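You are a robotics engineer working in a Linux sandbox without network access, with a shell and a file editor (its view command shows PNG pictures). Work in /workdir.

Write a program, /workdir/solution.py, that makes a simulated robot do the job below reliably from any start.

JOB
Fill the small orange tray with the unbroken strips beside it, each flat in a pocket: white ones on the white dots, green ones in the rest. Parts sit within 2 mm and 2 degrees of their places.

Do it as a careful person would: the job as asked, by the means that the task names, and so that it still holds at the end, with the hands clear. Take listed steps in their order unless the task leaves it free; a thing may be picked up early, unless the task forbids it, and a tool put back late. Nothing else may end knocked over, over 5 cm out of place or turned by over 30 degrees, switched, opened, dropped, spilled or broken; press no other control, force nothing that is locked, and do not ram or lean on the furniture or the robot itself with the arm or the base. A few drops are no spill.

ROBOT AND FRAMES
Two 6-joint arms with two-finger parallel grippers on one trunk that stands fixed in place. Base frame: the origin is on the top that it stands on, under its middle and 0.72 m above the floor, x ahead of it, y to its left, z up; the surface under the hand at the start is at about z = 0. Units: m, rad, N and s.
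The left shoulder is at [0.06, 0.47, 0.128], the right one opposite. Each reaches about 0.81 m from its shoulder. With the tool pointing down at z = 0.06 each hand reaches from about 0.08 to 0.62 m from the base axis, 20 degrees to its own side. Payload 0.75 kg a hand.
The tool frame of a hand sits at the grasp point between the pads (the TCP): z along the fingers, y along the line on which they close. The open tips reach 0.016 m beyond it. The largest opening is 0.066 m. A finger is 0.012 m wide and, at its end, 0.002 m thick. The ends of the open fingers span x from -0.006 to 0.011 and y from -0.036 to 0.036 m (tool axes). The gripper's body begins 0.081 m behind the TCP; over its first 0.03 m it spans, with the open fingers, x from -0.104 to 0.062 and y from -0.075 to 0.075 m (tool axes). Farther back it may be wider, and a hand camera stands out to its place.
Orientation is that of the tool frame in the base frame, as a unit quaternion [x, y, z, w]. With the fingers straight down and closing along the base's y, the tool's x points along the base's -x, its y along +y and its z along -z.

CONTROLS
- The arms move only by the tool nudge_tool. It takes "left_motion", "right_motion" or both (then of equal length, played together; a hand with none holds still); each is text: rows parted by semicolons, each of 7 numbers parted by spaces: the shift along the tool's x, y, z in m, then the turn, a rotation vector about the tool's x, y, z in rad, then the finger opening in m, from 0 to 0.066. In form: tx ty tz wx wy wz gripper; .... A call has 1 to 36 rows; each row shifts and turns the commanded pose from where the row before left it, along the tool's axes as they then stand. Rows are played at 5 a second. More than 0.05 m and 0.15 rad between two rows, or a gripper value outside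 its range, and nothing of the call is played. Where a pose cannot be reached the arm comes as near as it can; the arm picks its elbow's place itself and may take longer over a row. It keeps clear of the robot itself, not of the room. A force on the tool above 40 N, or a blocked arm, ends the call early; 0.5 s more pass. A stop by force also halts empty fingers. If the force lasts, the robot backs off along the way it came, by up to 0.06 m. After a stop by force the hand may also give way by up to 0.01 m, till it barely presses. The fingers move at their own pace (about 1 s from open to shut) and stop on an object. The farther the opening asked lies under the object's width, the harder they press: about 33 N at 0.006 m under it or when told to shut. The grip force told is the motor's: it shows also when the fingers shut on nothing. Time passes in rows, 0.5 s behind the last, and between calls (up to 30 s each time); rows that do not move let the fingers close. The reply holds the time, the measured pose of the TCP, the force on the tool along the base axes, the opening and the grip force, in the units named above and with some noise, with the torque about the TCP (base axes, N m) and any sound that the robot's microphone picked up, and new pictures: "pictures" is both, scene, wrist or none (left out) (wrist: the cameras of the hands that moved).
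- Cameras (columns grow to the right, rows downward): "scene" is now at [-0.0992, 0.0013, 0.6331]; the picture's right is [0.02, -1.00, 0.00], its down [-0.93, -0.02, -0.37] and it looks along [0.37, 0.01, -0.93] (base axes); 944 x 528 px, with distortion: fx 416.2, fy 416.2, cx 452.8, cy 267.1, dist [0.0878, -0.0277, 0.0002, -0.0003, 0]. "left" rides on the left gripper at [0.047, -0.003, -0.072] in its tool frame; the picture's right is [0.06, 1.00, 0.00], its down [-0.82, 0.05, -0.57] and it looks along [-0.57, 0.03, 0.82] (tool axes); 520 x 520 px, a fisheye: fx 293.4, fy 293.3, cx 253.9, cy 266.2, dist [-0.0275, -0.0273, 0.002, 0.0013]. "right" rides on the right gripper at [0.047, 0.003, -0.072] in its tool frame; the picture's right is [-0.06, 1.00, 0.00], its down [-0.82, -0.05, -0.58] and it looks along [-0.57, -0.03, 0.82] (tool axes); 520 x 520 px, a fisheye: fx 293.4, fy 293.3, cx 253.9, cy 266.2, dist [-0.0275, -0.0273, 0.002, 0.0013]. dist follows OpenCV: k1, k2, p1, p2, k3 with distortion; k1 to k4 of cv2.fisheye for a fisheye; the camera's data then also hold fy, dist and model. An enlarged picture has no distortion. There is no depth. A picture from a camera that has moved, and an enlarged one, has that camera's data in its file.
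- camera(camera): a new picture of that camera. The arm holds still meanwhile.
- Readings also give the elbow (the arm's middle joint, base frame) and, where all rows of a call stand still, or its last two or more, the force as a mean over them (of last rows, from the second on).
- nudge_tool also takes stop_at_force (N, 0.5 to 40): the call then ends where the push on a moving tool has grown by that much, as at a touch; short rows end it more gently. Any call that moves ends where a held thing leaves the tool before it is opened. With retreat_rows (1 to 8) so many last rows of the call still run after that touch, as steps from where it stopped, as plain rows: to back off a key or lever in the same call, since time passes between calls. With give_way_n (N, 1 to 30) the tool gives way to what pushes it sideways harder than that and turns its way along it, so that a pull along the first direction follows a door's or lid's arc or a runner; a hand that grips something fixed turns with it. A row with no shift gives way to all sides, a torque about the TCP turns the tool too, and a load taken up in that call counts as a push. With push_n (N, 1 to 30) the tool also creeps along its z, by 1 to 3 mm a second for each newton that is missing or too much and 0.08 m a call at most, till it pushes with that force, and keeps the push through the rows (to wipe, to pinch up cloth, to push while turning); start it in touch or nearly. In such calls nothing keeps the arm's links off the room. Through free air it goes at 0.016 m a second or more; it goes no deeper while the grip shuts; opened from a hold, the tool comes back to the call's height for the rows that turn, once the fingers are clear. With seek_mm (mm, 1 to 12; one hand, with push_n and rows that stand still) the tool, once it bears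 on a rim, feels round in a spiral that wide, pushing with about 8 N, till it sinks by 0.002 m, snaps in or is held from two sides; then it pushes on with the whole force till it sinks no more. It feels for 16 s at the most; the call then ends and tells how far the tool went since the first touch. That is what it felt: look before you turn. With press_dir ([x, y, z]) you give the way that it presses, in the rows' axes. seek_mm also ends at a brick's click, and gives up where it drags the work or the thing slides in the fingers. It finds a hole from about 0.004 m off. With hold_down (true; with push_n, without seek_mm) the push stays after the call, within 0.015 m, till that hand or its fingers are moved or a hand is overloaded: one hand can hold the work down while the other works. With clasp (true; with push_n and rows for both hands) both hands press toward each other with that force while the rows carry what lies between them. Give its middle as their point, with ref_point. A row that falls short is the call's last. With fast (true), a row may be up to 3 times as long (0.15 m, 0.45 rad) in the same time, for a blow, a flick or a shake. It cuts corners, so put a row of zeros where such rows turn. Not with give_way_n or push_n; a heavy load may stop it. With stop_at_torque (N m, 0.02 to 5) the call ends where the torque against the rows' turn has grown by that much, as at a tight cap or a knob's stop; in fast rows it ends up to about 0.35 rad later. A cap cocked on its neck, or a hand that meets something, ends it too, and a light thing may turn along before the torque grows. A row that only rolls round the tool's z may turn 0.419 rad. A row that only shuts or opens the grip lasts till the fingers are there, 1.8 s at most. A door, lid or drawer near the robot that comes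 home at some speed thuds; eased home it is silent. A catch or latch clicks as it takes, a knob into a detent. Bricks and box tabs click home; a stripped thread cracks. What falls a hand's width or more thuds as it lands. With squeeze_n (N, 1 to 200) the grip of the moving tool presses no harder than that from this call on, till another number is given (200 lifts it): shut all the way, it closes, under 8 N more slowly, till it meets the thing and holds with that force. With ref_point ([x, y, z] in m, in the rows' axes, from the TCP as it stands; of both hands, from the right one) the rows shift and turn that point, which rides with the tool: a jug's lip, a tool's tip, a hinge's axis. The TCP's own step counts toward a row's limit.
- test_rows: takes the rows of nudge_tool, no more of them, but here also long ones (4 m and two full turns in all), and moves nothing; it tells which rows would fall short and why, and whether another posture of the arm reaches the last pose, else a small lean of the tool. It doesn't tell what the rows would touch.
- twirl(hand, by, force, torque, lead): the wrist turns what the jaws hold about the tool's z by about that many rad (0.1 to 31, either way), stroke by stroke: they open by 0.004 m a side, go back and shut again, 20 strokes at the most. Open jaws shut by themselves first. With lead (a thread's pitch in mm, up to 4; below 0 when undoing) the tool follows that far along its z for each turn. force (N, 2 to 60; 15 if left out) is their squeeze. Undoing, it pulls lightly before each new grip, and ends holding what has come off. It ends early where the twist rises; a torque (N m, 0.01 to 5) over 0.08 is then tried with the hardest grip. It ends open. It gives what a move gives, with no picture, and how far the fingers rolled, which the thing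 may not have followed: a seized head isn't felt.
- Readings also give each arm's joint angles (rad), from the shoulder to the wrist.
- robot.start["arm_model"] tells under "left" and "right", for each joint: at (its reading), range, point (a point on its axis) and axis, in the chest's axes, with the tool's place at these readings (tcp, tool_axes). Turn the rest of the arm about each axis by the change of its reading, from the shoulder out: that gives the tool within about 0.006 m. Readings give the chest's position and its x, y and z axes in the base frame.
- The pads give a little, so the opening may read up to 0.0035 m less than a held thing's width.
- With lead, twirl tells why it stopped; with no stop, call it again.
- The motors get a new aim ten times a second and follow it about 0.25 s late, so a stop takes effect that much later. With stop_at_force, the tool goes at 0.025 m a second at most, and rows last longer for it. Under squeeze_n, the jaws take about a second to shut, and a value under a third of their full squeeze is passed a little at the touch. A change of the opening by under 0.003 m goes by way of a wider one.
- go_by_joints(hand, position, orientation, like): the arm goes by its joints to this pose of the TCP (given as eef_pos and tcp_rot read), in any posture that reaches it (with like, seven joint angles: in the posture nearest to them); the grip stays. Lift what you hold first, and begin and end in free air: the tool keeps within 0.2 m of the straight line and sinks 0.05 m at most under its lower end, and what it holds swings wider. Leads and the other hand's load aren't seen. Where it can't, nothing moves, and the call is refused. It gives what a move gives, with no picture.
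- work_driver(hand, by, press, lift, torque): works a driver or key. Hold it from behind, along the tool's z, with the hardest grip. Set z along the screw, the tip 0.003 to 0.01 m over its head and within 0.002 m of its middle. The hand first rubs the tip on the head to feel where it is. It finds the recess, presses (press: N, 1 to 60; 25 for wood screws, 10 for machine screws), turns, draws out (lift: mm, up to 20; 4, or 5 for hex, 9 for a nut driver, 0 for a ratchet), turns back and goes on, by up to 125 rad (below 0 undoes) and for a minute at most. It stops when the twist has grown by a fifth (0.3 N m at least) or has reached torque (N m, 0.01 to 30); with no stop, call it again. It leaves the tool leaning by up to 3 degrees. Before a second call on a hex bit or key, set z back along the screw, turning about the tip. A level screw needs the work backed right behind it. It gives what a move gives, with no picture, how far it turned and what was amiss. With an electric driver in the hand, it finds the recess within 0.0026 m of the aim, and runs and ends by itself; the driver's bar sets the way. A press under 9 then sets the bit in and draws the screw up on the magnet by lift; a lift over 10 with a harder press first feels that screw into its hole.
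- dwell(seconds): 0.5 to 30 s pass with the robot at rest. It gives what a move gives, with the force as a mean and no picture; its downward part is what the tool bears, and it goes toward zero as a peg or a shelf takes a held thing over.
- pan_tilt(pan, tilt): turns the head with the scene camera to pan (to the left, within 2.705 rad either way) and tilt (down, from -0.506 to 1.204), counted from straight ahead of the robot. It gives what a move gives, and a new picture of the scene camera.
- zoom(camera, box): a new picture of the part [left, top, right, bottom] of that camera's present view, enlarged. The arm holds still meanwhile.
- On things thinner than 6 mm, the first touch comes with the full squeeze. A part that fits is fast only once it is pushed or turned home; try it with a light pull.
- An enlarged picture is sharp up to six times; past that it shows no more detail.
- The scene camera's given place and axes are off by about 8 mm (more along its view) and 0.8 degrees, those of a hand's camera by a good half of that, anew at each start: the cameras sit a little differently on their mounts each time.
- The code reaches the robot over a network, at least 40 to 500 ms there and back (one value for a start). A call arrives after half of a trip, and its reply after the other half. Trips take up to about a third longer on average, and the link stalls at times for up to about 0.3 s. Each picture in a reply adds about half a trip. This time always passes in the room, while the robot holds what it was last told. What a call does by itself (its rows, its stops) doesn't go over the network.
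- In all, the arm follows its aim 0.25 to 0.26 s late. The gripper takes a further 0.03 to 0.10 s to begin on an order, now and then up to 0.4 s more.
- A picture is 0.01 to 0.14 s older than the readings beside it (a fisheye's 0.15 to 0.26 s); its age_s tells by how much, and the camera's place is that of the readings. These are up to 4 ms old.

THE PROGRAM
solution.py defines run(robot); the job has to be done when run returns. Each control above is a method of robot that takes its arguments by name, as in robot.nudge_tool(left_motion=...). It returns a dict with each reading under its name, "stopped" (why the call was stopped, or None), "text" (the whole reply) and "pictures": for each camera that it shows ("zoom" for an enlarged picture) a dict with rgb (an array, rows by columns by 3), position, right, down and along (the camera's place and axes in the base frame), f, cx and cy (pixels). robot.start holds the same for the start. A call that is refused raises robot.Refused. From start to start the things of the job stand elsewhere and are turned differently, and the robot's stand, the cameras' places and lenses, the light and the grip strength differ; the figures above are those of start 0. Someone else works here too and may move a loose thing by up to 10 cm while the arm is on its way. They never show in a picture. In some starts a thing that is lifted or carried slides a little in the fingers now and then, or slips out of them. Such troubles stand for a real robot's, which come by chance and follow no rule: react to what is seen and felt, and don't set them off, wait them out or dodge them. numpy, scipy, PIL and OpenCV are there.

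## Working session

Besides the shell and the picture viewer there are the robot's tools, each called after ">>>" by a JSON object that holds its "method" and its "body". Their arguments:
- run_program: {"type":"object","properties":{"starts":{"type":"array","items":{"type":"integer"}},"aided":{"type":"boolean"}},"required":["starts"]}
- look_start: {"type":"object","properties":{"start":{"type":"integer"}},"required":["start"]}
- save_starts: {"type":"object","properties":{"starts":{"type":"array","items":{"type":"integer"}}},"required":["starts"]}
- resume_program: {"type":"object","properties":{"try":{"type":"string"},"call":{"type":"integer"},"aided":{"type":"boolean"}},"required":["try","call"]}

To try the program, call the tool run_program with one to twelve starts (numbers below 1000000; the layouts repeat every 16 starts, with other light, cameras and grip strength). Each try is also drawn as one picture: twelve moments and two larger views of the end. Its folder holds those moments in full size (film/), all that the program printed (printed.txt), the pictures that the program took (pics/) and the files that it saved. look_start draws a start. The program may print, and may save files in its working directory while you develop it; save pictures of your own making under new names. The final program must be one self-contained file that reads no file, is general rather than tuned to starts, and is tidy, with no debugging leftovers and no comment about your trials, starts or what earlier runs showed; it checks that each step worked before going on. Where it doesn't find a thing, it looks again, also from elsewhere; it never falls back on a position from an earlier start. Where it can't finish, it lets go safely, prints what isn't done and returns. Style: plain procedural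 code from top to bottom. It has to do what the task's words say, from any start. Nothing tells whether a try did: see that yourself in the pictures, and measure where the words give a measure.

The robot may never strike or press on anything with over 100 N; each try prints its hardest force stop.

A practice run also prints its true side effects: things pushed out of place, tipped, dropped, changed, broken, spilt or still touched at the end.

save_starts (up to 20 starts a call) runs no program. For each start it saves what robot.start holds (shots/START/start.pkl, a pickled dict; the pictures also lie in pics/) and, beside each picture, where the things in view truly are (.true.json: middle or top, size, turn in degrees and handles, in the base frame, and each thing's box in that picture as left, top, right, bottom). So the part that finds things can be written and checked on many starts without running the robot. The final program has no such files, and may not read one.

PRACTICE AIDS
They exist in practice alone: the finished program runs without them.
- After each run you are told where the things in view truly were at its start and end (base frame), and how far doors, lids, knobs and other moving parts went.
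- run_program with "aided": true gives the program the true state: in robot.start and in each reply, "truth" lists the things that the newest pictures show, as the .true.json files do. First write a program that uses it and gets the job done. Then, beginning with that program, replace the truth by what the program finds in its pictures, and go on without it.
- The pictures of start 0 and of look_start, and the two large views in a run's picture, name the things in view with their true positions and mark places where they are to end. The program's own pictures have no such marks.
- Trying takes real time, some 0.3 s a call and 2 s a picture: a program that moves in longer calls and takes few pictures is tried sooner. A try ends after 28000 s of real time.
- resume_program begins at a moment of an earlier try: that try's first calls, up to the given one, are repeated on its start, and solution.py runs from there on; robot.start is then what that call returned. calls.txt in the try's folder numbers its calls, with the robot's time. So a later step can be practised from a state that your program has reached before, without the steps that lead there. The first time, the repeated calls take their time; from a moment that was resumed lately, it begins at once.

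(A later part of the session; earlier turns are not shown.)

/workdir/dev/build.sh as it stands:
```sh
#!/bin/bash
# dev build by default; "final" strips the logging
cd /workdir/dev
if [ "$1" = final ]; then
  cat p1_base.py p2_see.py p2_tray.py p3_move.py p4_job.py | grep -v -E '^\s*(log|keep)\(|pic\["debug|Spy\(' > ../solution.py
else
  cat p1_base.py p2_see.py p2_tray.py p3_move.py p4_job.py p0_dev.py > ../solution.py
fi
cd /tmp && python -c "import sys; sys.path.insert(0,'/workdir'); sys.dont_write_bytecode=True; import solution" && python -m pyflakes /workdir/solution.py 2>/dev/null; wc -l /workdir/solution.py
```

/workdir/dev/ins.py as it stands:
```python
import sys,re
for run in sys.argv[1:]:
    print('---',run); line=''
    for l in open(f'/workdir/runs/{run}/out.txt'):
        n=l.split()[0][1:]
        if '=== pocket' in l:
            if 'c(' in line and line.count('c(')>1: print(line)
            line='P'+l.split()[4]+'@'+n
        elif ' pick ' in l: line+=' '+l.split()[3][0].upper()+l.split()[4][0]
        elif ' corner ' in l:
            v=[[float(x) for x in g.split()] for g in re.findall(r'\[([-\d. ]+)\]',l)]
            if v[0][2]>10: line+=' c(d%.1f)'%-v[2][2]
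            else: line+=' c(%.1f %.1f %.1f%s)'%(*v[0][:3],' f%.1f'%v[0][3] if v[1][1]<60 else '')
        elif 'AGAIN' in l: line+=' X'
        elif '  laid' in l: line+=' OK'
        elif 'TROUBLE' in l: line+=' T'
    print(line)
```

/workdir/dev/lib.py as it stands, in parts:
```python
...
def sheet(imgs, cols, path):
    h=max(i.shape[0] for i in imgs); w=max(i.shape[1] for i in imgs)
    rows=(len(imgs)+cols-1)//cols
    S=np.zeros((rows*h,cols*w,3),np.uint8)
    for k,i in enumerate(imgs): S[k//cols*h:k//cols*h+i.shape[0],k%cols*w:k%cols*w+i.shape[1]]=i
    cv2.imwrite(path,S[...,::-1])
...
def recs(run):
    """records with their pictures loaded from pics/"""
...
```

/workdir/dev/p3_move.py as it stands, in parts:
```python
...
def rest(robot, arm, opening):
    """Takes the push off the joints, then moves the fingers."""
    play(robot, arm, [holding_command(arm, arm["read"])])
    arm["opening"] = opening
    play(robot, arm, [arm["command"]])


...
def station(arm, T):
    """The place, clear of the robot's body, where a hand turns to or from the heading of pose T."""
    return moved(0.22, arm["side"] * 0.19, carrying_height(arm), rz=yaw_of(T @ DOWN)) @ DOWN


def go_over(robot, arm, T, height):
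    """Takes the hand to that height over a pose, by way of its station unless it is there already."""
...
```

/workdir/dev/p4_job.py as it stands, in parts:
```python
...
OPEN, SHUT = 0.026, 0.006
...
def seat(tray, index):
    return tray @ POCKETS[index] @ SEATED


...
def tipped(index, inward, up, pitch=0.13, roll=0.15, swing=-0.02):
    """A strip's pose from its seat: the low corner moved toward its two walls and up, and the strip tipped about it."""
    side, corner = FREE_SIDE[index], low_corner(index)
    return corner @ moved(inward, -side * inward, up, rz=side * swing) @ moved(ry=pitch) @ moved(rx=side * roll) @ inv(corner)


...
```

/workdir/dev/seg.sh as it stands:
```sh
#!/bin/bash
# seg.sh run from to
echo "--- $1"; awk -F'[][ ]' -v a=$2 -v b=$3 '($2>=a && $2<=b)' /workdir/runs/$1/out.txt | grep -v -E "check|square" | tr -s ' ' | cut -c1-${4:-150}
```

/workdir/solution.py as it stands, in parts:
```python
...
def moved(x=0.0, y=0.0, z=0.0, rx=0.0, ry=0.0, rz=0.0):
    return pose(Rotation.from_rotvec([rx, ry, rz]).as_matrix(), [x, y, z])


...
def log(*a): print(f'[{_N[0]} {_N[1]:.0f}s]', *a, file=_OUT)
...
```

```bash
cd /workdir/dev; for r in $(cd ../runs; ls -d 020_*); do echo "--- $r $(grep -c AGAIN ../runs/$r/out.txt) again, $(grep -c SLOPED ../runs/$r/out.txt) sloped"; grep -E "TROUBLE|REPLY" ../runs/$r/out.txt | cut -c1-200 | head; python ins.py $r | grep -E " X| T" | cut -c1-260; done; grep -h SLOPED ../runs/020*/out.txt | tr -s ' ' | cut -c1-120 | head -40
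```

```text
--- 020_start17 0 again, 0 sloped
--- 020_start19 2 again, 0 sloped
P2@59 Rg c(d3.7) c(-0.5 0.3 0.5) c(-0.1 0.6 2.4) X c(d3.7) c(-0.4 0.3 0.5) c(0.2 0.6 0.6 f0.6) OK
P8@203 Rw c(d2.6) c(-0.0 -1.2 -0.4) c(3.1 -0.2 1.9) X c(d2.6) c(-0.5 0.1 -0.7) c(0.3 0.4 0.8) c(0.4 0.1 -0.5 f-0.1) OK
--- 020_start21 2 again, 2 sloped
P8@199 Rw c(d4.7) c(-0.0 -1.7 1.1) c(0.2 0.2 2.1) X c(d4.7) c(-0.3 -2.1 -1.1) c(2.5 1.9 1.1) X c(d4.3) c(-1.7 -1.8 0.7) c(0.2 0.1 1.6) c(0.0 0.4 0.9 f0.3) OK
--- 020_start24 2 again, 1 sloped
P8@207 Rw c(d2.0) c(-0.1 0.1 -0.6) c(0.6 -0.9 0.3 f-0.2) X c(d2.0) c(0.1 0.2 0.1) c(0.7 0.1 0.4 f0.2) OK
P10@270 Lg c(d3.7) c(-0.1 0.1 -0.2) c(-0.8 0.4 0.5 f0.3) X c(d4.4) c(-0.3 0.2 0.1) c(0.3 0.2 0.4 f-0.0) OK
--- 020_start26 2 again, 0 sloped
P4@104 Lg c(d2.3) c(0.0 -0.4 -1.1) c(-0.8 -0.5 1.2 f-0.1) X c(d3.8) c(0.2 0.1 -1.5) c(-0.7 -0.6 0.8 f0.3) X c(d4.4) c(-0.2 0.1 -0.5) c(0.1 -0.1 0.7 f0.6) OK
--- 020_start28 1 again, 3 sloped
P0@5 Lg c(d3.9) c(0.2 -1.9 -0.9) c(2.2 3.4 1.2) X c(d4.0) c(0.1 -1.9 -0.9) c(0.3 -1.0 -0.0) c(0.5 0.2 0.6) c(-0.5 -0.5 1.1 f-0.3) OK
--- 020_start30 1 again, 0 sloped
P9@296 Rg c(d2.7) c(-0.1 -0.6 -0.0) c(3.9 0.8 2.0) X c(d2.7) c(-0.5 0.0 -0.3) c(0.1 0.2 0.5) c(0.1 0.1 0.3 f-0.3) OK
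--- 020_start31 1 again, 0 sloped
P8@198 Rw c(d2.6) c(-1.0 0.0 0.6) c(0.4 0.2 2.0) X c(d2.6) c(-1.2 -0.0 -0.2) c(0.2 0.2 0.8) c(-0.0 0.1 0.5 f0.4) OK
[212 394s] strip SLOPED [ 81.8 77.3 100. 75. ] [ -0.4 0. -2.7 0. -97.8 3.7]
[232 429s] strip SLOPED [ 77.3 75. 100. 58.3] [ -0.7 0. -0.3 0. -52.7 -0.1]
[232 499s] strip SLOPED [ 84.1 79.5 100. 83.3] [ 0.4 0. 0.6 -0. 40.7 -2.8]
[32 58s] strip SLOPED [ 81.8 81.8 100. 100. ] [ -0.4 0.1 -0.8 -0. -45.2 -0.4]
[297 559s] strip SLOPED [ 84.1 79.5 100. 100. ] [ -0.7 -0. -3.2 0. -115.8 -0.2]
[368 721s] strip SLOPED [ 81.8 81.8 100. 100. ] [ 0.1 -0.1 -1.7 0. -43.2 2.6]
```

View /workdir/runs/020_start30/film.png

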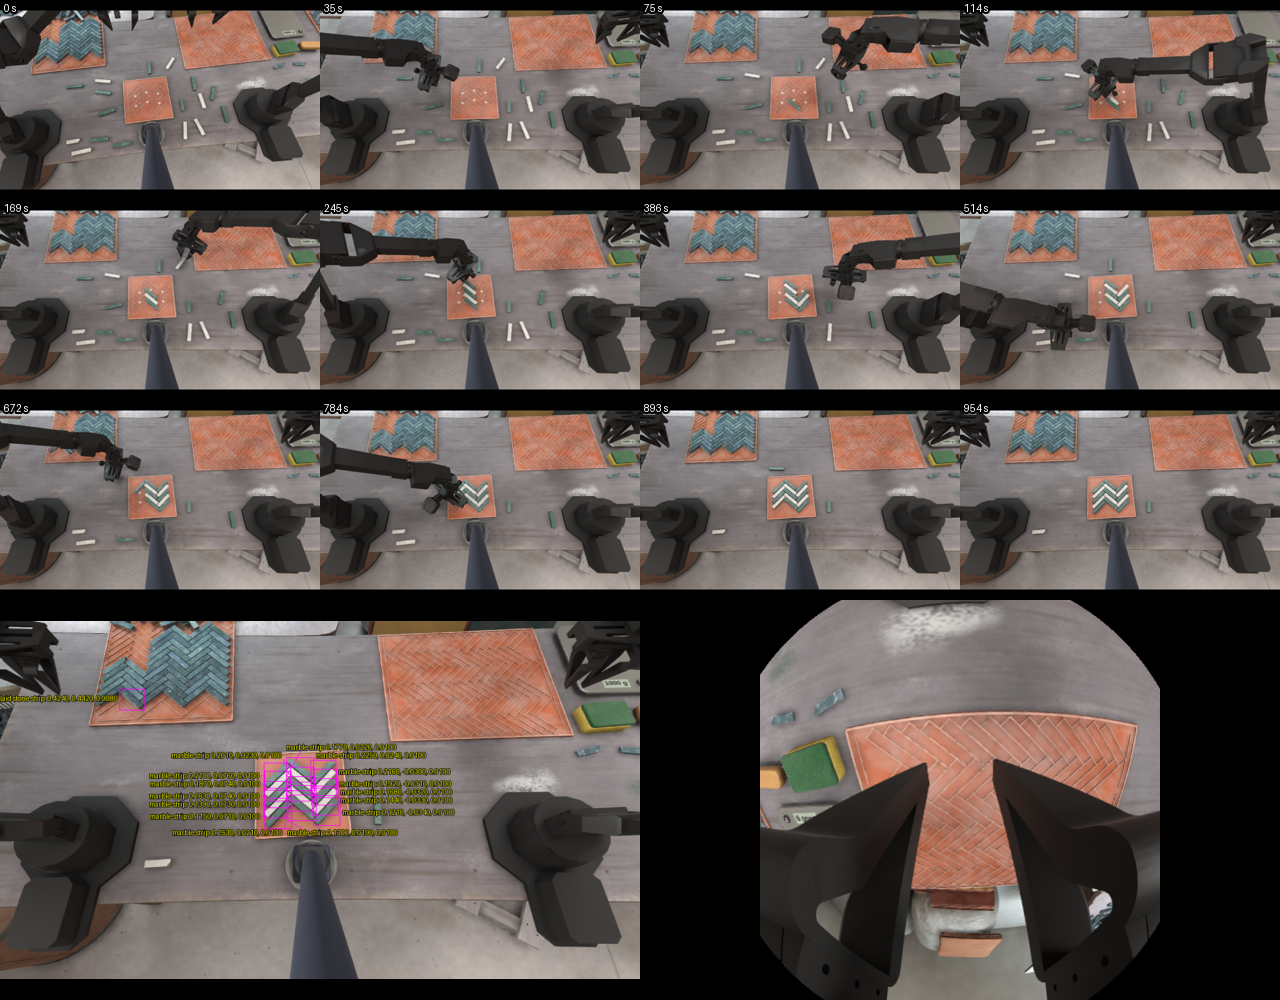

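```bash
cd /workdir/dev; cp p3_move.py old/p3_020.py; cp p4_job.py old/p4_020.py; ./build.sh final; cp ../solution.py old/final_020.py; ./build.sh; cat > p9_fault.py <<'E'


# dev-only recovery practice: the harness itself lets go of some strips in the wrong place
MOST_TROUBLES = 20
_done = set()
_lay = lay
def lay(robot, job, arm, index):
    rng = np.random.default_rng(int(abs(robot.start['pictures']['scene']['position'][0]) * 1e7) + index)
    phase = int(abs(robot.start['pictures']['scene']['position'][0]) * 1e4) % 3
    if index % 3 == phase and index not in _done:
        _done.add(index)
        kind = rng.choice(['hover', 'tray', 'table'])
        T = seat(job['tray'], index) @ tipped(index, -0.003, 0.0) @ arm['strip']['grip']
        if kind == 'hover': go_over(robot, arm, T, 0.02)
        elif kind == 'tray': go_over(robot, arm, moved(0.01, arm['side'] * rng.uniform(0.01, 0.06)) @ T, 0.028)
        else: go_over(robot, arm, station(arm, T), 0.0)
        log('FAULT', kind)
        rest(robot, arm, 0.02); rest(robot, arm, SHUT)
    _lay(robot, job, arm, index)
E
cat p9_fault.py >> ../solution.py
```

```text
1060 /workdir/solution.py
1116 /workdir/solution.py
```

>>> {"method": "run_program", "body": {"starts": [17,19,21,24,26,28], "aided": true}}

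```text
start 17: the program ran to its end; ended at 1046 s after 547 calls; force stops 0; side effects: none; picture: runs/021_start17/film.png
truly, at the start (base frame, m): marble strip middle [0.134, 0.182, 0.004], turned -92.0 degrees; marble strip middle [0.222, 0.185, 0.004], turned -75.0 degrees; marble strip middle [0.352, -0.02, 0.004], turned 25.0 degrees; marble strip middle [0.229, -0.145, 0.004], turned -18.0 degrees; marble strip middle [0.155, -0.29, 0.004], turned 0.0 degrees; marble strip middle [0.245, -0.202, 0.004], turned 5.0 degrees; marble strip middle [0.019, -0.132, 0.004], turned 2.0 degrees; marble strip middle [-0.036, 0.142, 0.004], turned -92.0 degrees; marble strip middle [0.066, 0.24, 0.004], turned -82.0 degrees; marble strip middle [0.017, 0.231, 0.004], turned -76.0 degrees; marble strip middle [0.105, 0.341, 0.004], turned -101.0 degrees; marble strip middle [0.112, -0.239, 0.004], turned -11.0 degrees; marble strip middle [0.039, -0.297, 0.004], turned 11.0 degrees; marble strip middle [-0.001, -0.217, 0.004], turned -2.0 degrees; marble strip middle [0.262, 0.27, 0.004], turned -89.0 degrees; small pattern tray middle [0.165, 0.005, 0.004], turned -89.0 degrees
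truly, at the end (base frame, m): marble strip middle [0.127, 0.009, 0.01], turned -133.0 degrees; marble strip middle [0.185, 0.064, 0.01], turned 137.0 degrees; marble strip middle [0.164, -0.043, 0.01], turned -43.0 degrees; marble strip middle [0.151, 0.011, 0.01], turned 47.0 degrees; marble strip middle [0.117, -0.044, 0.01], turned -44.0 degrees; marble strip middle [0.174, 0.011, 0.01], turned 47.0 degrees; marble strip middle [0.14, -0.043, 0.01], turned 136.0 degrees; marble strip middle [0.114, 0.062, 0.01], turned 137.0 degrees; marble strip middle [0.137, 0.062, 0.01], turned 136.0 degrees; marble strip middle [0.161, 0.063, 0.01], turned 136.0 degrees; marble strip middle [0.209, 0.065, 0.01], turned 136.0 degrees; marble strip middle [0.198, 0.012, 0.01], turned -133.0 degrees; marble strip middle [0.211, -0.041, 0.01], turned 137.0 degrees; marble strip middle [0.188, -0.042, 0.01], turned 136.0 degrees; marble strip middle [0.222, 0.012, 0.01], turned 47.0 degrees; laid stone strip middle [0.424, 0.442, 0.008], turned 48.0 degrees
Looking again: the strip slipped out
Looking again: the strip slipped out
Looking again: the strip slipped out
Looking again: the strip slipped out
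Looking again: the strip isn't where it was
All pockets are filled.

start 19: the program ran to its end; ended at 1125 s after 568 calls; force stops 0; side effects: none; picture: runs/021_start19/film.png
truly, at the start (base frame, m): marble strip middle [0.12, 0.186, 0.004], turned -81.0 degrees; marble strip middle [0.259, 0.177, 0.004], turned -84.0 degrees; marble strip middle [0.266, -0.154, 0.004], turned 21.0 degrees; marble strip middle [0.243, -0.211, 0.004], turned -13.0 degrees; marble strip middle [0.149, -0.267, 0.004], turned 7.0 degrees; marble strip middle [0.365, -0.128, 0.004], turned 28.0 degrees; marble strip middle [0.03, -0.155, 0.004], turned -11.0 degrees; marble strip middle [0.056, 0.189, 0.004], turned -104.0 degrees; marble strip middle [0.069, 0.327, 0.004], turned -102.0 degrees; marble strip middle [0.006, 0.196, 0.004], turned -108.0 degrees; marble strip middle [0.118, 0.325, 0.004], turned -109.0 degrees; marble strip middle [0.116, -0.213, 0.004], turned 6.0 degrees; marble strip middle [0.015, -0.261, 0.004], turned 2.0 degrees; marble strip middle [0.017, -0.22, 0.004], turned 11.0 degrees; marble strip middle [0.191, 0.333, 0.004], turned -77.0 degrees; small pattern tray middle [0.165, 0.005, 0.004], turned -89.0 degrees
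truly, at the end (base frame, m): marble strip middle [0.128, 0.017, 0.01], turned -133.0 degrees; marble strip middle [0.186, 0.07, 0.01], turned 136.0 degrees; marble strip middle [0.175, 0.018, 0.01], turned 47.0 degrees; marble strip middle [0.151, 0.018, 0.01], turned -133.0 degrees; marble strip middle [0.117, -0.036, 0.01], turned -43.0 degrees; marble strip middle [0.164, -0.036, 0.01], turned -43.0 degrees; marble strip middle [0.141, -0.036, 0.01], turned 137.0 degrees; marble strip middle [0.21, 0.071, 0.01], turned 136.0 degrees; marble strip middle [0.139, 0.07, 0.01], turned 136.0 degrees; marble strip middle [0.115, 0.069, 0.01], turned 136.0 degrees; marble strip middle [0.162, 0.07, 0.01], turned -44.0 degrees; marble strip middle [0.198, 0.019, 0.01], turned 46.0 degrees; marble strip middle [0.212, -0.034, 0.01], turned 136.0 degrees; marble strip middle [0.188, -0.035, 0.01], turned 136.0 degrees; marble strip middle [0.222, 0.019, 0.01], turned 46.0 degrees; laid stone strip middle [0.424, 0.442, 0.008], turned 48.0 degrees
Looking again: the strip slipped out
Looking again: the strip isn't where it was
Looking again: the strip isn't where it was
Looking again: the strip isn't where it was
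Looking again: the strip isn't where it was
All pockets are filled.

start 21: the program ran to its end; ended at 1285 s after 680 calls; force stops 0; side effects: none; picture: runs/021_start21/film.png
truly, at the start (base frame, m): marble strip middle [0.138, 0.184, 0.004], turned -108.0 degrees; marble strip middle [0.301, 0.178, 0.004], turned -70.0 degrees; marble strip middle [0.334, -0.077, 0.004], turned -18.0 degrees; marble strip middle [0.243, -0.173, 0.004], turned 7.0 degrees; marble strip middle [0.219, -0.296, 0.004], turned -13.0 degrees; marble strip middle [0.235, -0.222, 0.004], turned 2.0 degrees; marble strip middle [0.031, -0.141, 0.004], turned 14.0 degrees; marble strip middle [0.077, 0.17, 0.004], turned -91.0 degrees; marble strip middle [0.194, 0.206, 0.004], turned -115.0 degrees; marble strip middle [0.013, 0.116, 0.004], turned -83.0 degrees; marble strip middle [0.124, 0.304, 0.004], turned -73.0 degrees; marble strip middle [0.128, -0.25, 0.004], turned 4.0 degrees; marble strip middle [0.092, -0.304, 0.004], turned -27.0 degrees; marble strip middle [0.006, -0.187, 0.004], turned -2.0 degrees; marble strip middle [0.308, 0.29, 0.004], turned -86.0 degrees; small pattern tray middle [0.165, 0.005, 0.004], turned -89.0 degrees
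truly, at the end (base frame, m): marble strip middle [0.126, 0.014, 0.01], turned 46.0 degrees; marble strip middle [0.185, 0.066, 0.01], turned 134.0 degrees; marble strip middle [0.161, -0.039, 0.01], turned -45.0 degrees; marble strip middle [0.149, 0.014, 0.01], turned 45.0 degrees; marble strip middle [0.114, -0.039, 0.01], turned 135.0 degrees; marble strip middle [0.173, 0.014, 0.01], turned 45.0 degrees; marble strip middle [0.185, -0.039, 0.01], turned 135.0 degrees; marble strip middle [0.22, 0.014, 0.01], turned 45.0 degrees; marble strip middle [0.197, 0.014, 0.01], turned 45.0 degrees; marble strip middle [0.114, 0.067, 0.01], turned -45.0 degrees; marble strip middle [0.209, 0.066, 0.01], turned 135.0 degrees; marble strip middle [0.138, -0.039, 0.01], turned -45.0 degrees; marble strip middle [0.209, -0.04, 0.01], turned 135.0 degrees; marble strip middle [0.137, 0.066, 0.01], turned -45.0 degrees; marble strip middle [0.162, 0.066, 0.01], turned 135.0 degrees; laid stone strip middle [0.424, 0.442, 0.008], turned 48.0 degrees
Looking again: the strip slipped out
Looking again: the strip isn't where it was
Looking again: the strip isn't where it was
Looking again: the tray has moved
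Looking again: the strip slipped out
Looking again: the strip slipped out
All pockets are filled.

start 24: the program ran to its end; ended at 1403 s after 639 calls; force stops 0; side effects: none; picture: runs/021_start24/film.png
truly, at the start (base frame, m): marble strip middle [0.122, 0.177, 0.004], turned -89.0 degrees; marble strip middle [0.227, 0.166, 0.004], turned -85.0 degrees; marble strip middle [0.263, -0.132, 0.004], turned 14.0 degrees; marble strip middle [0.247, -0.183, 0.004], turned -7.0 degrees; marble strip middle [0.135, -0.294, 0.004], turned -7.0 degrees; marble strip middle [0.238, -0.234, 0.004], turned -4.0 degrees; marble strip middle [0.007, -0.119, 0.004], turned -33.0 degrees; marble strip middle [0.165, 0.198, 0.004], turned -85.0 degrees; marble strip middle [-0.023, 0.3, 0.004], turned -90.0 degrees; marble strip middle [0.086, 0.278, 0.004], turned -80.0 degrees; marble strip middle [0.127, 0.269, 0.004], turned -90.0 degrees; marble strip middle [0.111, -0.194, 0.004], turned 5.0 degrees; marble strip middle [0.093, -0.247, 0.004], turned 10.0 degrees; marble strip middle [0.023, -0.184, 0.004], turned -16.0 degrees; marble strip middle [0.082, 0.188, 0.004], turned -104.0 degrees; laid stone strip middle [0.435, 0.232, 0.008], turned 48.0 degrees
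truly, at the end (base frame, m): 
Looking again: the strip slipped out
Looking again: the strip isn't where it was
Looking again: the strip isn't where it was
Looking again: the strip isn't where it was
Looking again: something holds the hand back
Looking again: something holds the hand back
Looking again: something holds the hand back
Looking again: the strip isn't where it was
All pockets are filled.

start 26: the program ran to its end; ended at 1300 s after 633 calls; force stops 0; side effects: none; picture: runs/021_start26/film.png
truly, at the start (base frame, m): marble strip middle [0.118, 0.196, 0.004], turned -73.0 degrees; marble strip middle [0.288, 0.184, 0.004], turned -62.0 degrees; marble strip middle [0.361, -0.043, 0.004], turned -6.0 degrees; marble strip middle [0.308, -0.139, 0.004], turned -25.0 degrees; marble strip middle [0.143, -0.28, 0.004], turned 9.0 degrees; marble strip middle [0.203, -0.154, 0.004], turned -24.0 degrees; marble strip middle [0.028, -0.145, 0.004], turned -13.0 degrees; marble strip middle [0.167, 0.165, 0.004], turned -89.0 degrees; marble strip middle [0.054, 0.231, 0.004], turned -90.0 degrees; marble strip middle [0.014, 0.161, 0.004], turned -85.0 degrees; marble strip middle [0.231, 0.324, 0.004], turned -93.0 degrees; marble strip middle [0.17, -0.221, 0.004], turned -14.0 degrees; marble strip middle [0.134, -0.331, 0.004], turned -23.0 degrees; marble strip middle [0.042, -0.239, 0.004], turned 34.0 degrees; marble strip middle [0.201, 0.22, 0.004], turned -88.0 degrees; small pattern tray middle [0.165, 0.005, 0.004], turned -89.0 degrees
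truly, at the end (base frame, m): marble strip middle [0.222, 0.017, 0.01], turned -133.0 degrees; marble strip middle [0.185, 0.068, 0.01], turned 137.0 degrees; marble strip middle [0.164, -0.039, 0.01], turned -43.0 degrees; marble strip middle [0.198, 0.017, 0.01], turned -133.0 degrees; marble strip middle [0.117, -0.04, 0.01], turned -43.0 degrees; marble strip middle [0.174, 0.016, 0.01], turned -132.0 degrees; marble strip middle [0.188, -0.038, 0.01], turned 137.0 degrees; marble strip middle [0.113, 0.065, 0.011], turned -43.0 degrees; marble strip middle [0.137, 0.066, 0.01], turned -43.0 degrees; marble strip middle [0.16, 0.068, 0.01], turned 137.0 degrees; marble strip middle [0.208, 0.069, 0.01], turned 137.0 degrees; marble strip middle [0.151, 0.014, 0.01], turned 47.0 degrees; marble strip middle [0.212, -0.037, 0.01], turned 137.0 degrees; marble strip middle [0.141, -0.039, 0.01], turned -43.0 degrees; marble strip middle [0.127, 0.013, 0.01], turned 47.0 degrees; laid stone strip middle [0.424, 0.442, 0.008], turned 48.0 degrees
Looking again: the strip isn't where it was
Looking again: the strip slipped out
Looking again: the strip isn't where it was
Looking again: the strip isn't where it was
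Looking again: the strip slipped out
Looking again: the strip isn't where it was
All pockets are filled.

start 28: the program ran to its end; ended at 1446 s after 701 calls; force stops 0; side effects: hb strip is still touched; picture: runs/021_start28/film.png
truly, at the start (base frame, m): marble strip middle [0.109, 0.205, 0.004], turned -88.0 degrees; marble strip middle [0.253, 0.189, 0.004], turned -112.0 degrees; marble strip middle [0.353, -0.051, 0.004], turned 6.0 degrees; marble strip middle [0.216, -0.158, 0.004], turned 11.0 degrees; marble strip middle [0.127, -0.253, 0.004], turned 6.0 degrees; marble strip middle [0.213, -0.301, 0.004], turned -6.0 degrees; marble strip middle [0.036, -0.141, 0.004], turned -2.0 degrees; marble strip middle [0.142, 0.173, 0.004], turned -90.0 degrees; marble strip middle [0.092, 0.347, 0.004], turned -84.0 degrees; marble strip middle [0.062, 0.187, 0.004], turned -87.0 degrees; marble strip middle [0.18, 0.184, 0.004], turned -85.0 degrees; marble strip middle [0.193, -0.21, 0.004], turned 0.0 degrees; marble strip middle [0.01, -0.254, 0.004], turned 3.0 degrees; marble strip middle [0.093, -0.184, 0.004], turned -5.0 degrees; marble strip middle [0.199, 0.274, 0.004], turned -108.0 degrees; empty tray middle [0.472, -0.402, 0.003], turned 1.0 degrees
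truly, at the end (base frame, m): marble strip middle [0.272, 0.459, 0.186], turned -180.0 degrees; marble strip middle [0.184, 0.07, 0.01], turned 135.0 degrees; marble strip middle [0.161, -0.036, 0.01], turned -45.0 degrees; marble strip middle [0.149, 0.017, 0.01], turned 46.0 degrees; marble strip middle [0.114, -0.037, 0.01], turned 135.0 degrees; marble strip middle [0.182, 0.002, 0.021], turned -24.0 degrees; marble strip middle [0.185, -0.036, 0.01], turned 135.0 degrees; marble strip middle [0.172, 0.017, 0.01], turned 45.0 degrees; marble strip middle [0.136, 0.069, 0.01], turned 135.0 degrees; marble strip middle [0.16, 0.07, 0.01], turned 135.0 degrees; marble strip middle [0.125, 0.017, 0.01], turned 46.0 degrees; marble strip middle [0.196, 0.017, 0.01], turned -135.0 degrees; marble strip middle [0.208, -0.036, 0.01], turned 135.0 degrees; marble strip middle [0.138, -0.036, 0.01], turned -45.0 degrees; marble strip middle [0.208, 0.069, 0.01], turned -45.0 degrees; laid stone strip middle [0.424, 0.442, 0.008], turned 48.0 degrees
Looking again: the strip isn't where it was
Looking again: the strip slid in the fingers
Looking again: the strip isn't where it was
Looking again: the strip isn't where it was
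Looking again: the strip isn't where it was
Looking again: the strip isn't where it was
Looking again: the strip isn't where it was
Looking again: the strip isn't where it was
Looking again: the strip isn't where it was
Looking again: the strip isn't where it was
Looking again: the strip isn't where it was
Looking again: the strip isn't where it was
Looking again: the strip isn't where it was
Looking again: the strip isn't where it was
Looking again: the strip isn't where it was
Looking again: the strip isn't where it was
Looking again: the strip isn't where it was
Looking again: the strip isn't where it was
Looking again: the strip slipped out
Looking again: a move ended early
Not done: 2 pockets are still empty.
```

```bash
cd /workdir/dev; for r in 021_start28 021_start24; do echo "--- $r"; grep -E "TROUBLE|FAULT|REPLY|shift|rake" ../runs/$r/out.txt | tr -s ' ' | cut -c1-230 | tail -48; done; tail -32 ../runs/021_start28/out.txt | tr -s ' '| grep -v check | cut -c1-250;  tail -40 ../runs/021_start26/out.txt | tr -s ' ' | cut -c1-150
```

```text
--- 021_start28
[72 132s] FAULT table
[78 140s] TROUBLE the strip isn't where it was
[170 332s] TROUBLE the strip slid in the fingers
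[186 362s] pick left green [ 187.6 -2.7 16.5 -785.4] cost -11.79 shift [29. 0. -3.3 0. -0. 0. ] 0.012
[188 373s] TROUBLE the strip isn't where it was
[193 380s] pick left green [ 187.6 -2.7 16.5 2356.2] cost -10.75 shift [-24. 0. -3.3 0. -0. 0. ] 0.012
[196 396s] TROUBLE the strip isn't where it was
[202 409s] pick left green [ 187.6 -2.7 16.5 -785.4] cost -8.79 shift [29. 0. -3.3 0. -0. 0. ] 0.012
[204 420s] TROUBLE the strip isn't where it was
[209 427s] pick left green [ 187.6 -2.7 16.5 2356.2] cost -7.75 shift [-24. 0. -3.3 0. -0. 0. ] 0.012
[212 443s] TROUBLE the strip isn't where it was
[218 456s] pick left green [ 187.6 -2.7 16.5 -785.4] cost -5.79 shift [29. 0. -3.3 0. -0. 0. ] 0.012
[220 466s] TROUBLE the strip isn't where it was
[225 474s] pick left green [ 187.6 -2.7 16.5 2356.2] cost -4.75 shift [-24. 0. -3.3 0. -0. 0. ] 0.012
[228 490s] TROUBLE the strip isn't where it was
[234 503s] pick left green [ 187.6 -2.7 16.5 2356.2] cost -3.75 shift [29. 0. -3.3 0. -0. 0. ] 0.012
[237 519s] TROUBLE the strip isn't where it was
[243 532s] pick right green [ 187.6 -2.7 16.5 -785.4] cost -2.77 shift [29. 0. -3.3 0. -0. 0. ] 0.012
[245 543s] TROUBLE the strip isn't where it was
[250 550s] pick right green [ 187.6 -2.7 16.5 -785.4] cost -2.77 shift [-24. 0. -3.3 0. -0. 0. ] 0.012
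[252 560s] TROUBLE the strip isn't where it was
[257 568s] pick right green [ 187.6 -2.7 16.5 2356.2] cost -1.79 shift [-24. 0. -3.3 0. -0. 0. ] 0.012
[260 581s] TROUBLE the strip isn't where it was
[266 591s] pick right green [ 187.6 -2.7 16.5 2356.2] cost -0.79 shift [29. 0. -3.3 0. -0. 0. ] 0.012
[269 604s] TROUBLE the strip isn't where it was
[284 635s] FAULT table
[290 642s] TROUBLE the strip isn't where it was
[391 833s] FAULT hover
[397 839s] TROUBLE the strip isn't where it was
[413 864s] pick right white [ 187.6 -38.2 16.5 -733. ] cost -11.81 shift [29. 0. -3.3 0. -0. 0. ] 0.012
[455 938s] pick right green [ 187.6 -4.7 16.5 -785.4] cost 0.23 shift [29. 0. -3.3 0. -0. 0. ] 0.012
[457 941s] TROUBLE the strip isn't where it was
[462 948s] pick right green [ 187.6 -6.7 16.5 -837.8] cost 0.23 shift [-24. 0. -3.3 0. -0. 0. ] 0.012
[464 957s] TROUBLE the strip isn't where it was
[531 1096s] FAULT hover
[537 1102s] TROUBLE the strip isn't where it was
[554 1132s] pick left white [ 183.6 62.4 16.5 2356.2] cost -11.82 shift [29. 0. -3.3 0. -0. 0. ] 0.012
[640 1310s] pick left green [ 107.6 205.2 8. 1623.2] cost 2.37 shift [-24. 0. -3.3 80. 249.9 -0. ] 0.012
[672 1380s] FAULT tray
[678 1386s] TROUBLE the strip slipped out
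[684 1398s] pick left green [ 120.5 107.7 16.5 2199.1] cost -11.82 shift [29. 0. -3.3 0. -0. 0. ] 0.012
[697 1436s] REPLY nudge_tool None ['left hand out of reach, approached as far as the arm can: row 18 (row 18: joint 6 at its end (1 is at the shoulder); short by 0.002 m and 0.105 rad)']
[697 1436s] TROUBLE a move ended early
[699 1438s] REPLY nudge_tool None ['left hand out of reach, approached as far as the arm can: row 2 (row 2: joint 6 at its end (1 is at the shoulder); short by 0.001 m and 0.07 rad)']
--- 021_start24
[21 46s] FAULT table
[27 55s] TROUBLE the strip slipped out
[110 242s] FAULT table
[116 252s] TROUBLE the strip isn't where it was
[219 486s] FAULT hover
[225 493s] TROUBLE the strip isn't where it was
[241 522s] pick right white [ 144.6 -32.6 16.5 -837.8] cost -11.78 shift [29. 0. -3.3 0. -0. 0. ] 0.012
[348 739s] FAULT hover
[354 746s] TROUBLE the strip isn't where it was
[370 774s] pick right green [ 213.7 -32.6 16.5 -837.8] cost -7.8 shift [29. 0. -3.3 0. -0. 0. ] 0.012
[376 793s] TROUBLE something holds the hand back
[382 802s] pick right green [ 213.7 -32.6 16.5 2303.8] cost -6.82 shift [-24. 0. -3.3 0. -0. 0. ] 0.012
[389 824s] TROUBLE something holds the hand back
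[396 837s] pick right green [ 213.7 -32.6 16.5 -837.8] cost -4.8 shift [29. 0. -3.3 0. -0. 0. ] 0.012
[402 856s] TROUBLE something holds the hand back
[408 865s] pick right green [ 213.7 -32.6 16.5 2303.8] cost -3.82 shift [29. 0. -3.3 0. -0. 0. ] 0.012
[524 1136s] FAULT hover
[530 1143s] TROUBLE the strip isn't where it was
[547 1178s] pick left green [ 156.4 68. 16.5 2513.3] cost -11.81 shift [29. 0. -3.3 0. -0. 0. ] 0.012
[681 1398s] square 0.8983504772186279
[682 1398s] tray 419
[683 1398s] survey [163.1 14.5 2.1] 13 laid gwgwggwgwggwgwg [('g', 121.0, 108.0, 0.89)]
[683 1398s] === pocket 14 3
[684 1398s] pick left green [ 120.5 107.7 16.5 2199.1] cost -11.82 shift [29. 0. -3.3 0. -0. 0. ] 0.012
[687 1414s] near [array([ -2. , 4. , 2984.5])]
[687 1414s] free pitch [ 1.8 162.2]
[687 1414s] strip SLOPED [100. 93.2 91.7 91.7] [ 2. 0.3 1.8 0. 162.2 41.7]
[689 1418s] settle [-1.4 0. 1. ]
[690 1419s] settle [-1. 1.1 0.2]
[691 1420s] free pitch [ -0. -21.]
[691 1420s] strip 2 0.001 [ 88.6 88.6 75. 100. ] [-0.1 0.1 0.2 0. -0.1 0.7]
[691 1420s] grip miss [-1.4 1. 0.3]
[693 1422s] gap 0.0135
[695 1424s] put down [215. 195. 8. 0. 0. 0.]
[697 1436s] REPLY nudge_tool None ['left hand out of reach, approached as far as the arm can: row 18 (row 18: joint 6 at its end (1 is at the shoulder); short by 0.002 m and 0.105 rad)']
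[697 1436s] TROUBLE a move ended early
[697 1436s] put down [ 117.2 105.3 18.5 -166.6 102.3 2079.2]
[699 1438s] REPLY nudge_tool None ['left hand out of reach, approached as far as the arm can: row 2 (row 2: joint 6 at its end (1 is at the shoulder); short by 0.001 m and 0.07 rad)']
[612 1250s] strip 2 0.001 [100. 97.7 100. 50. ] [ 0.3 0.4 -0.8 0. 0.2 0.8]
[612 1250s] grip miss [-0.2 -0.8 -1.1]
[614 1253s] gap 0.0135
[618 1265s] free pitch [ 0. 15.6]
[618 1265s] strip 2 0.001 [ 84.1 79.5 100. 58.3] [-0.1 0.1 -0. 0.1 0.2 -3.9]
[618 1265s] tray 100 [100, 100] [-0.5 -1.3 0.3 2.5 5.3 3.2]
[618 1265s] corner [20. 3.6 17.6 1.2] tilt [141.5 129. -33.3] grip [29.2 -0. -2.1 -0.1 0.7 3.9]
[619 1268s] settle [-1.9 -1. 1.8]
[620 1270s] settle [-0.3 -0.2 -0. ]
[622 1274s] free pitch None
[622 1274s] strip 2 0.001 [ 79.5 79.5 100. 0. ] None
[622 1274s] strip 1 0.001 [ 84.1 79.5 100. ] [ 0. -0.1 0. 0.1 0.1 1.1]
[622 1274s] tray 105 [105] [ 0.2 -0.2 -0.1 -1.5 -2.9 -2.3]
[622 1274s] corner [ 0.3 -0.2 1.2 -2.1] tilt [162.1 137. -25.6] grip [29.2 -0. -2.1 -0.2 0.6 2.8]
[624 1279s] free pitch [ 0.9 37.3]
[624 1279s] strip 2 0.001 [ 81.8 54.5 100. 41.7] [-0.3 0.1 0.6 0. 0.1 -9.5]
[624 1279s] tray 96 [96] [-0.6 1. -0.4 0.1 1.7 0.8]
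[624 1279s] corner [0.1 0.9 0.6 0.2] tilt [ 2.7 0.5 -9.1] grip [29.5 0.1 -2.7 -0.2 0.5 12.3]
[628 1284s] tray 117 [117] [-0.4 -0.1 0.1 1.3 0. -1.1]
[628 1284s] free pitch [ 0.9 26.2]
[628 1284s] strip 2 0.001 [ 97.7 95.5 100. 100. ] [-0.7 0.5 0.7 0. 0.1 -3.9]
[628 1284s] laid 14 green [-0.7 -0.5 0.7 -3.9]
[631 1298s] square 0.7153614163398743
[632 1298s] tray 390
[632 1298s] check 0 [-0.3 -0.3 -0.6]
[632 1298s] check 1 [0.3 0. 4.6]
[632 1298s] check 2 [0.6 0.4 8.6]
[632 1298s] check 3 [ 0.5 0.4 -2.3]
[632 1298s] check 4 [ 0.5 0.4 -2.4]
[632 1298s] check 5 [ 0.5 -0.4 -4.1]
[632 1298s] check 6 [ 0.4 -0.5 -1.3]
[632 1298s] check 7 [ 0.4 -0.5 0.2]
[632 1298s] check 8 [-0. -0.6 -0.8]
[632 1298s] check 9 [ 0.3 -0.2 5.6]
[632 1298s] check 10 [-0.2 0. -8.6]
[632 1298s] check 11 [-0.4 -0.4 -1.3]
[632 1298s] check 12 [ 0.6 0. -5.7]
[632 1298s] check 13 [-0.5 0.5 -0.4]
[632 1298s] check 14 [-0.6 0.3 3.6]
[633 1298s] survey [171.1 7.4 33.6] 15 laid gwgwggwgwggwgwg []
```

View /workdir/runs/021_start24/film.png

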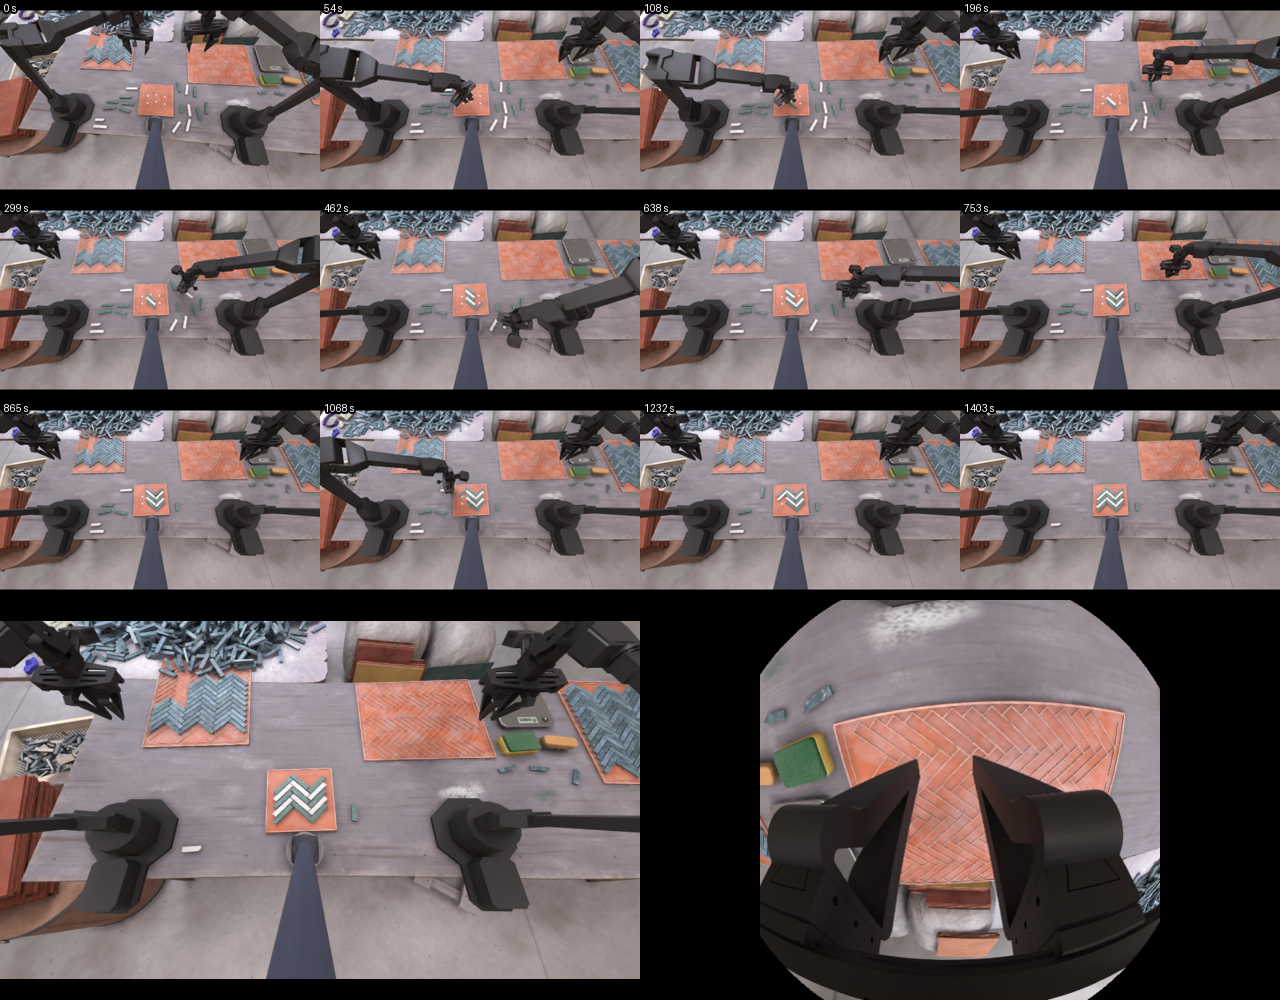

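```bash
cd /workdir/dev; ./seg.sh 021_start28 150 197 210 | grep -v "free pitch None"; cat > e9.py <<'E'
from lib import *
R=recs(sys.argv[1]); a,b=int(sys.argv[2]),int(sys.argv[3]); imgs=[]; seen=set()
for t,n,d in R:
    if a<=n<=b and 'pic' in d and n not in seen and t!='survey':
        seen.add(n); im=cv2.resize(d['pic']['rgb'],(480,480),interpolation=cv2.INTER_AREA); cv2.putText(im,str(n),(3,14),0,0.5,(0,255,255),1); imgs.append(im)
sheet(imgs,4,'v.png')
E
python e9.py 021_start28 156 196; cat ../runs/02[01]_*/out.txt | grep -E "   tray [0-9]+ \[[0-9]+, " | awk '{print $4}' | sort -n | head -30 | tr '\n' ' '; echo;  cat ../runs/02[01]_*/out.txt | grep -E "   tray [0-9]+ \[[0-9]+\]" | awk '{print $4}' | sort -n | head -30 | tr '\n' ' '
```

```text
--- 021_start28
[150 294s] free pitch [-0.2 -7. ]
[150 294s] strip 2 0.001 [100. 100. 100. 100.] [ 0.3 0.2 -0.1 -0. -0.1 -3.1]
[150 294s] grip miss [0.3 0.8 0.5]
[152 296s] gap 0.0135
[155 307s] free pitch [0.1 6.8]
[155 307s] strip 2 0.001 [ 81.8 79.5 100. 100. ] [-0.2 -0.3 -0. -0. 0.1 12.1]
[155 307s] tray 267 [267, 267] [ 0.4 -0.6 -0.6 1.4 -0.6 -3.5]
[155 307s] corner [-2.7 -2.3 22.5 -5.4] tilt [157.6 133.9 -43.2] grip [ 29.6 -0. -3.7 -0. -5.1 -12.1]
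[156 309s] settle [ 1.3 -2.9 -2.8]
[157 311s] settle [ 0.4 -0.9 -1.6]
[158 312s] settle [-0.1 -0.5 0. ]
[160 316s] free pitch [ 7.3 224.8]
[160 316s] strip SLOPED [ 77.3 72.7 100. 100. ] [ 1.2 -0.2 7.3 0.1 224.8 3. ]
[160 316s] tray 234 [234] [-0.1 -0.4 0.2 -0.9 -0.3 3.7]
[160 316s] corner [-1.7 -0.3 -0.6 -1.2] tilt [169.4 361.1 -13. ] grip [ 30.1 0.1 -4.4 1.3 -229.9 -15.1]
[162 319s] strip 2 0.001 [20.5 70.5 83.3 33.3] None
[162 319s] strip 1 0.001 [ 0. 72.7 83.3] None
[162 319s] strip 1 0.001 [ 0. 70.5 91.7] None
[162 319s] strip 1 0.001 [ 75. 0. 100.] None
[162 319s] strip 1 0.1 [ 77.3 72.7 100. ] [ 0.6 0. 5.8 0.1 177.9 -2.7]
[162 319s] tray 176 [176] [0.1 0.9 0.3 4.1 1.7 3.4]
[162 319s] corner [-0.7 -0.2 -0. -1. ] tilt [167.1 311.6 -11. ] grip [ 30.8 0.1 -4.8 2.9 -407.8 -12.3]
[164 322s] strip 2 0.001 [59.1 13.6 91.7 0. ] None
[164 322s] strip 1 0.001 [ 0. 63.6 100. ] None
[164 322s] strip 1 0.001 [ 0. 63.6 0. ] None
[164 322s] strip 1 0.001 [31.8 0. 91.7] None
[164 322s] strip 1 0.1 [ 68.2 65.9 100. ] [ 1.6 0. 4.6 0. 168. -4.1]
[164 322s] tray 168 [168] [-0.1 0.5 0.6 -0.5 2.9 5.1]
[164 322s] corner [ 0.5 -0.2 0.5 -1. ] tilt [170.3 301.7 -10.7] grip [ 30.4 0.2 -4.4 4.8 -575.7 -8. ]
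[166 326s] free pitch [ 0.6 -32.8]
[166 326s] strip 2 0.001 [ 59.1 29.5 100. 0. ] None
[166 326s] strip 1 0.001 [ 52.3 34.1 100. ] [ 0.1 -0.1 0. -0. -0.1 3.2]
[166 326s] tray 149 [149] [-0. 0.2 0.9 -0.8 4.4 2.4]
[166 326s] corner [ 0.9 -0.4 3. 0.2] tilt [20.4 -5.4 8.6] grip [ 30.2 0.2 -4.4 3.8 -575.7 -11.1]
[166 326s] AGAIN
[170 332s] free pitch [ -0.1 -10.4]
[170 332s] strip 2 0.001 [70.5 70.5 41.7 91.7] [-0.9 0.1 0. -0. -1.1 0.9]
[170 332s] tray 211 [211, 211] [-0. 0.2 -0.3 -0.9 -1.4 -1.8]
[170 332s] corner [-6.6 -5.2 20.5 -7.5] tilt [154.1 135.6 -31.9] grip [ 31.2 0.1 -4.4 3.6 -574.5 -12. ]
[170 332s] TROUBLE the strip slid in the fingers
[173 339s] tray 545
[174 339s] survey [165.7 16. 34.5] 4 laid gwgwggwgwggwgwg [('w', 254.0, 189.0, 1.0), ('w', 92.0, -185.0, 1.0), ('w', 36.0, -143.0, 1.0), ('g', 62.0, 187.0, 1.0), ('g', 8.0, -255.0, 1.0), ('g', 108.0, 203.0, 1.0
[175 339s] put down [200. 195. 8. 0. 0. 785.4]
[184 362s] tray 545
[185 362s] survey [165.6 16. 34.5] 4 laid gwgwggwgwggwgwg [('w', 254.0, 189.0, 1.0), ('w', 92.0, -185.0, 1.0), ('w', 36.0, -143.0, 1.0), ('g', 108.0, 205.0, 1.0), ('g', 62.0, 187.0, 1.0), ('g', 6.0, -255.0, 1.0
[185 362s] === pocket 4 2
[186 362s] pick left green [ 187.6 -2.7 16.5 -785.4] cost -11.79 shift [29. 0. -3.3 0. -0. 0. ] 0.012
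[188 373s] near [array([ -24. , 4. , 1623.2])]
[188 373s] TROUBLE the strip isn't where it was
[191 380s] tray 545
[192 380s] survey [165.6 16. 34.5] 4 laid gwgwggwgwggwgwg [('w', 254.0, 189.0, 1.0), ('w', 92.0, -185.0, 1.0), ('w', 36.0, -143.0, 1.0), ('g', 204.0, 193.0, 1.0), ('g', 108.0, 205.0, 1.0), ('g', 62.0, 187.0, 1.
[192 380s] === pocket 4 3
[193 380s] pick left green [ 187.6 -2.7 16.5 2356.2] cost -10.75 shift [-24. 0. -3.3 0. -0. 0. ] 0.012
[196 396s] near []
[196 396s] TROUBLE the strip isn't where it was
100 100 108 110 112 113 116 119 121 122 122 122 123 126 132 134 136 138 140 140 141 141 144 146 146 147 147 147 147 148 
86 89 90 92 96 96 99 101 102 102 104 105 105 105 105 105 106 106 107 108 108 109 109 109 110 110 110 111 111 112 
```

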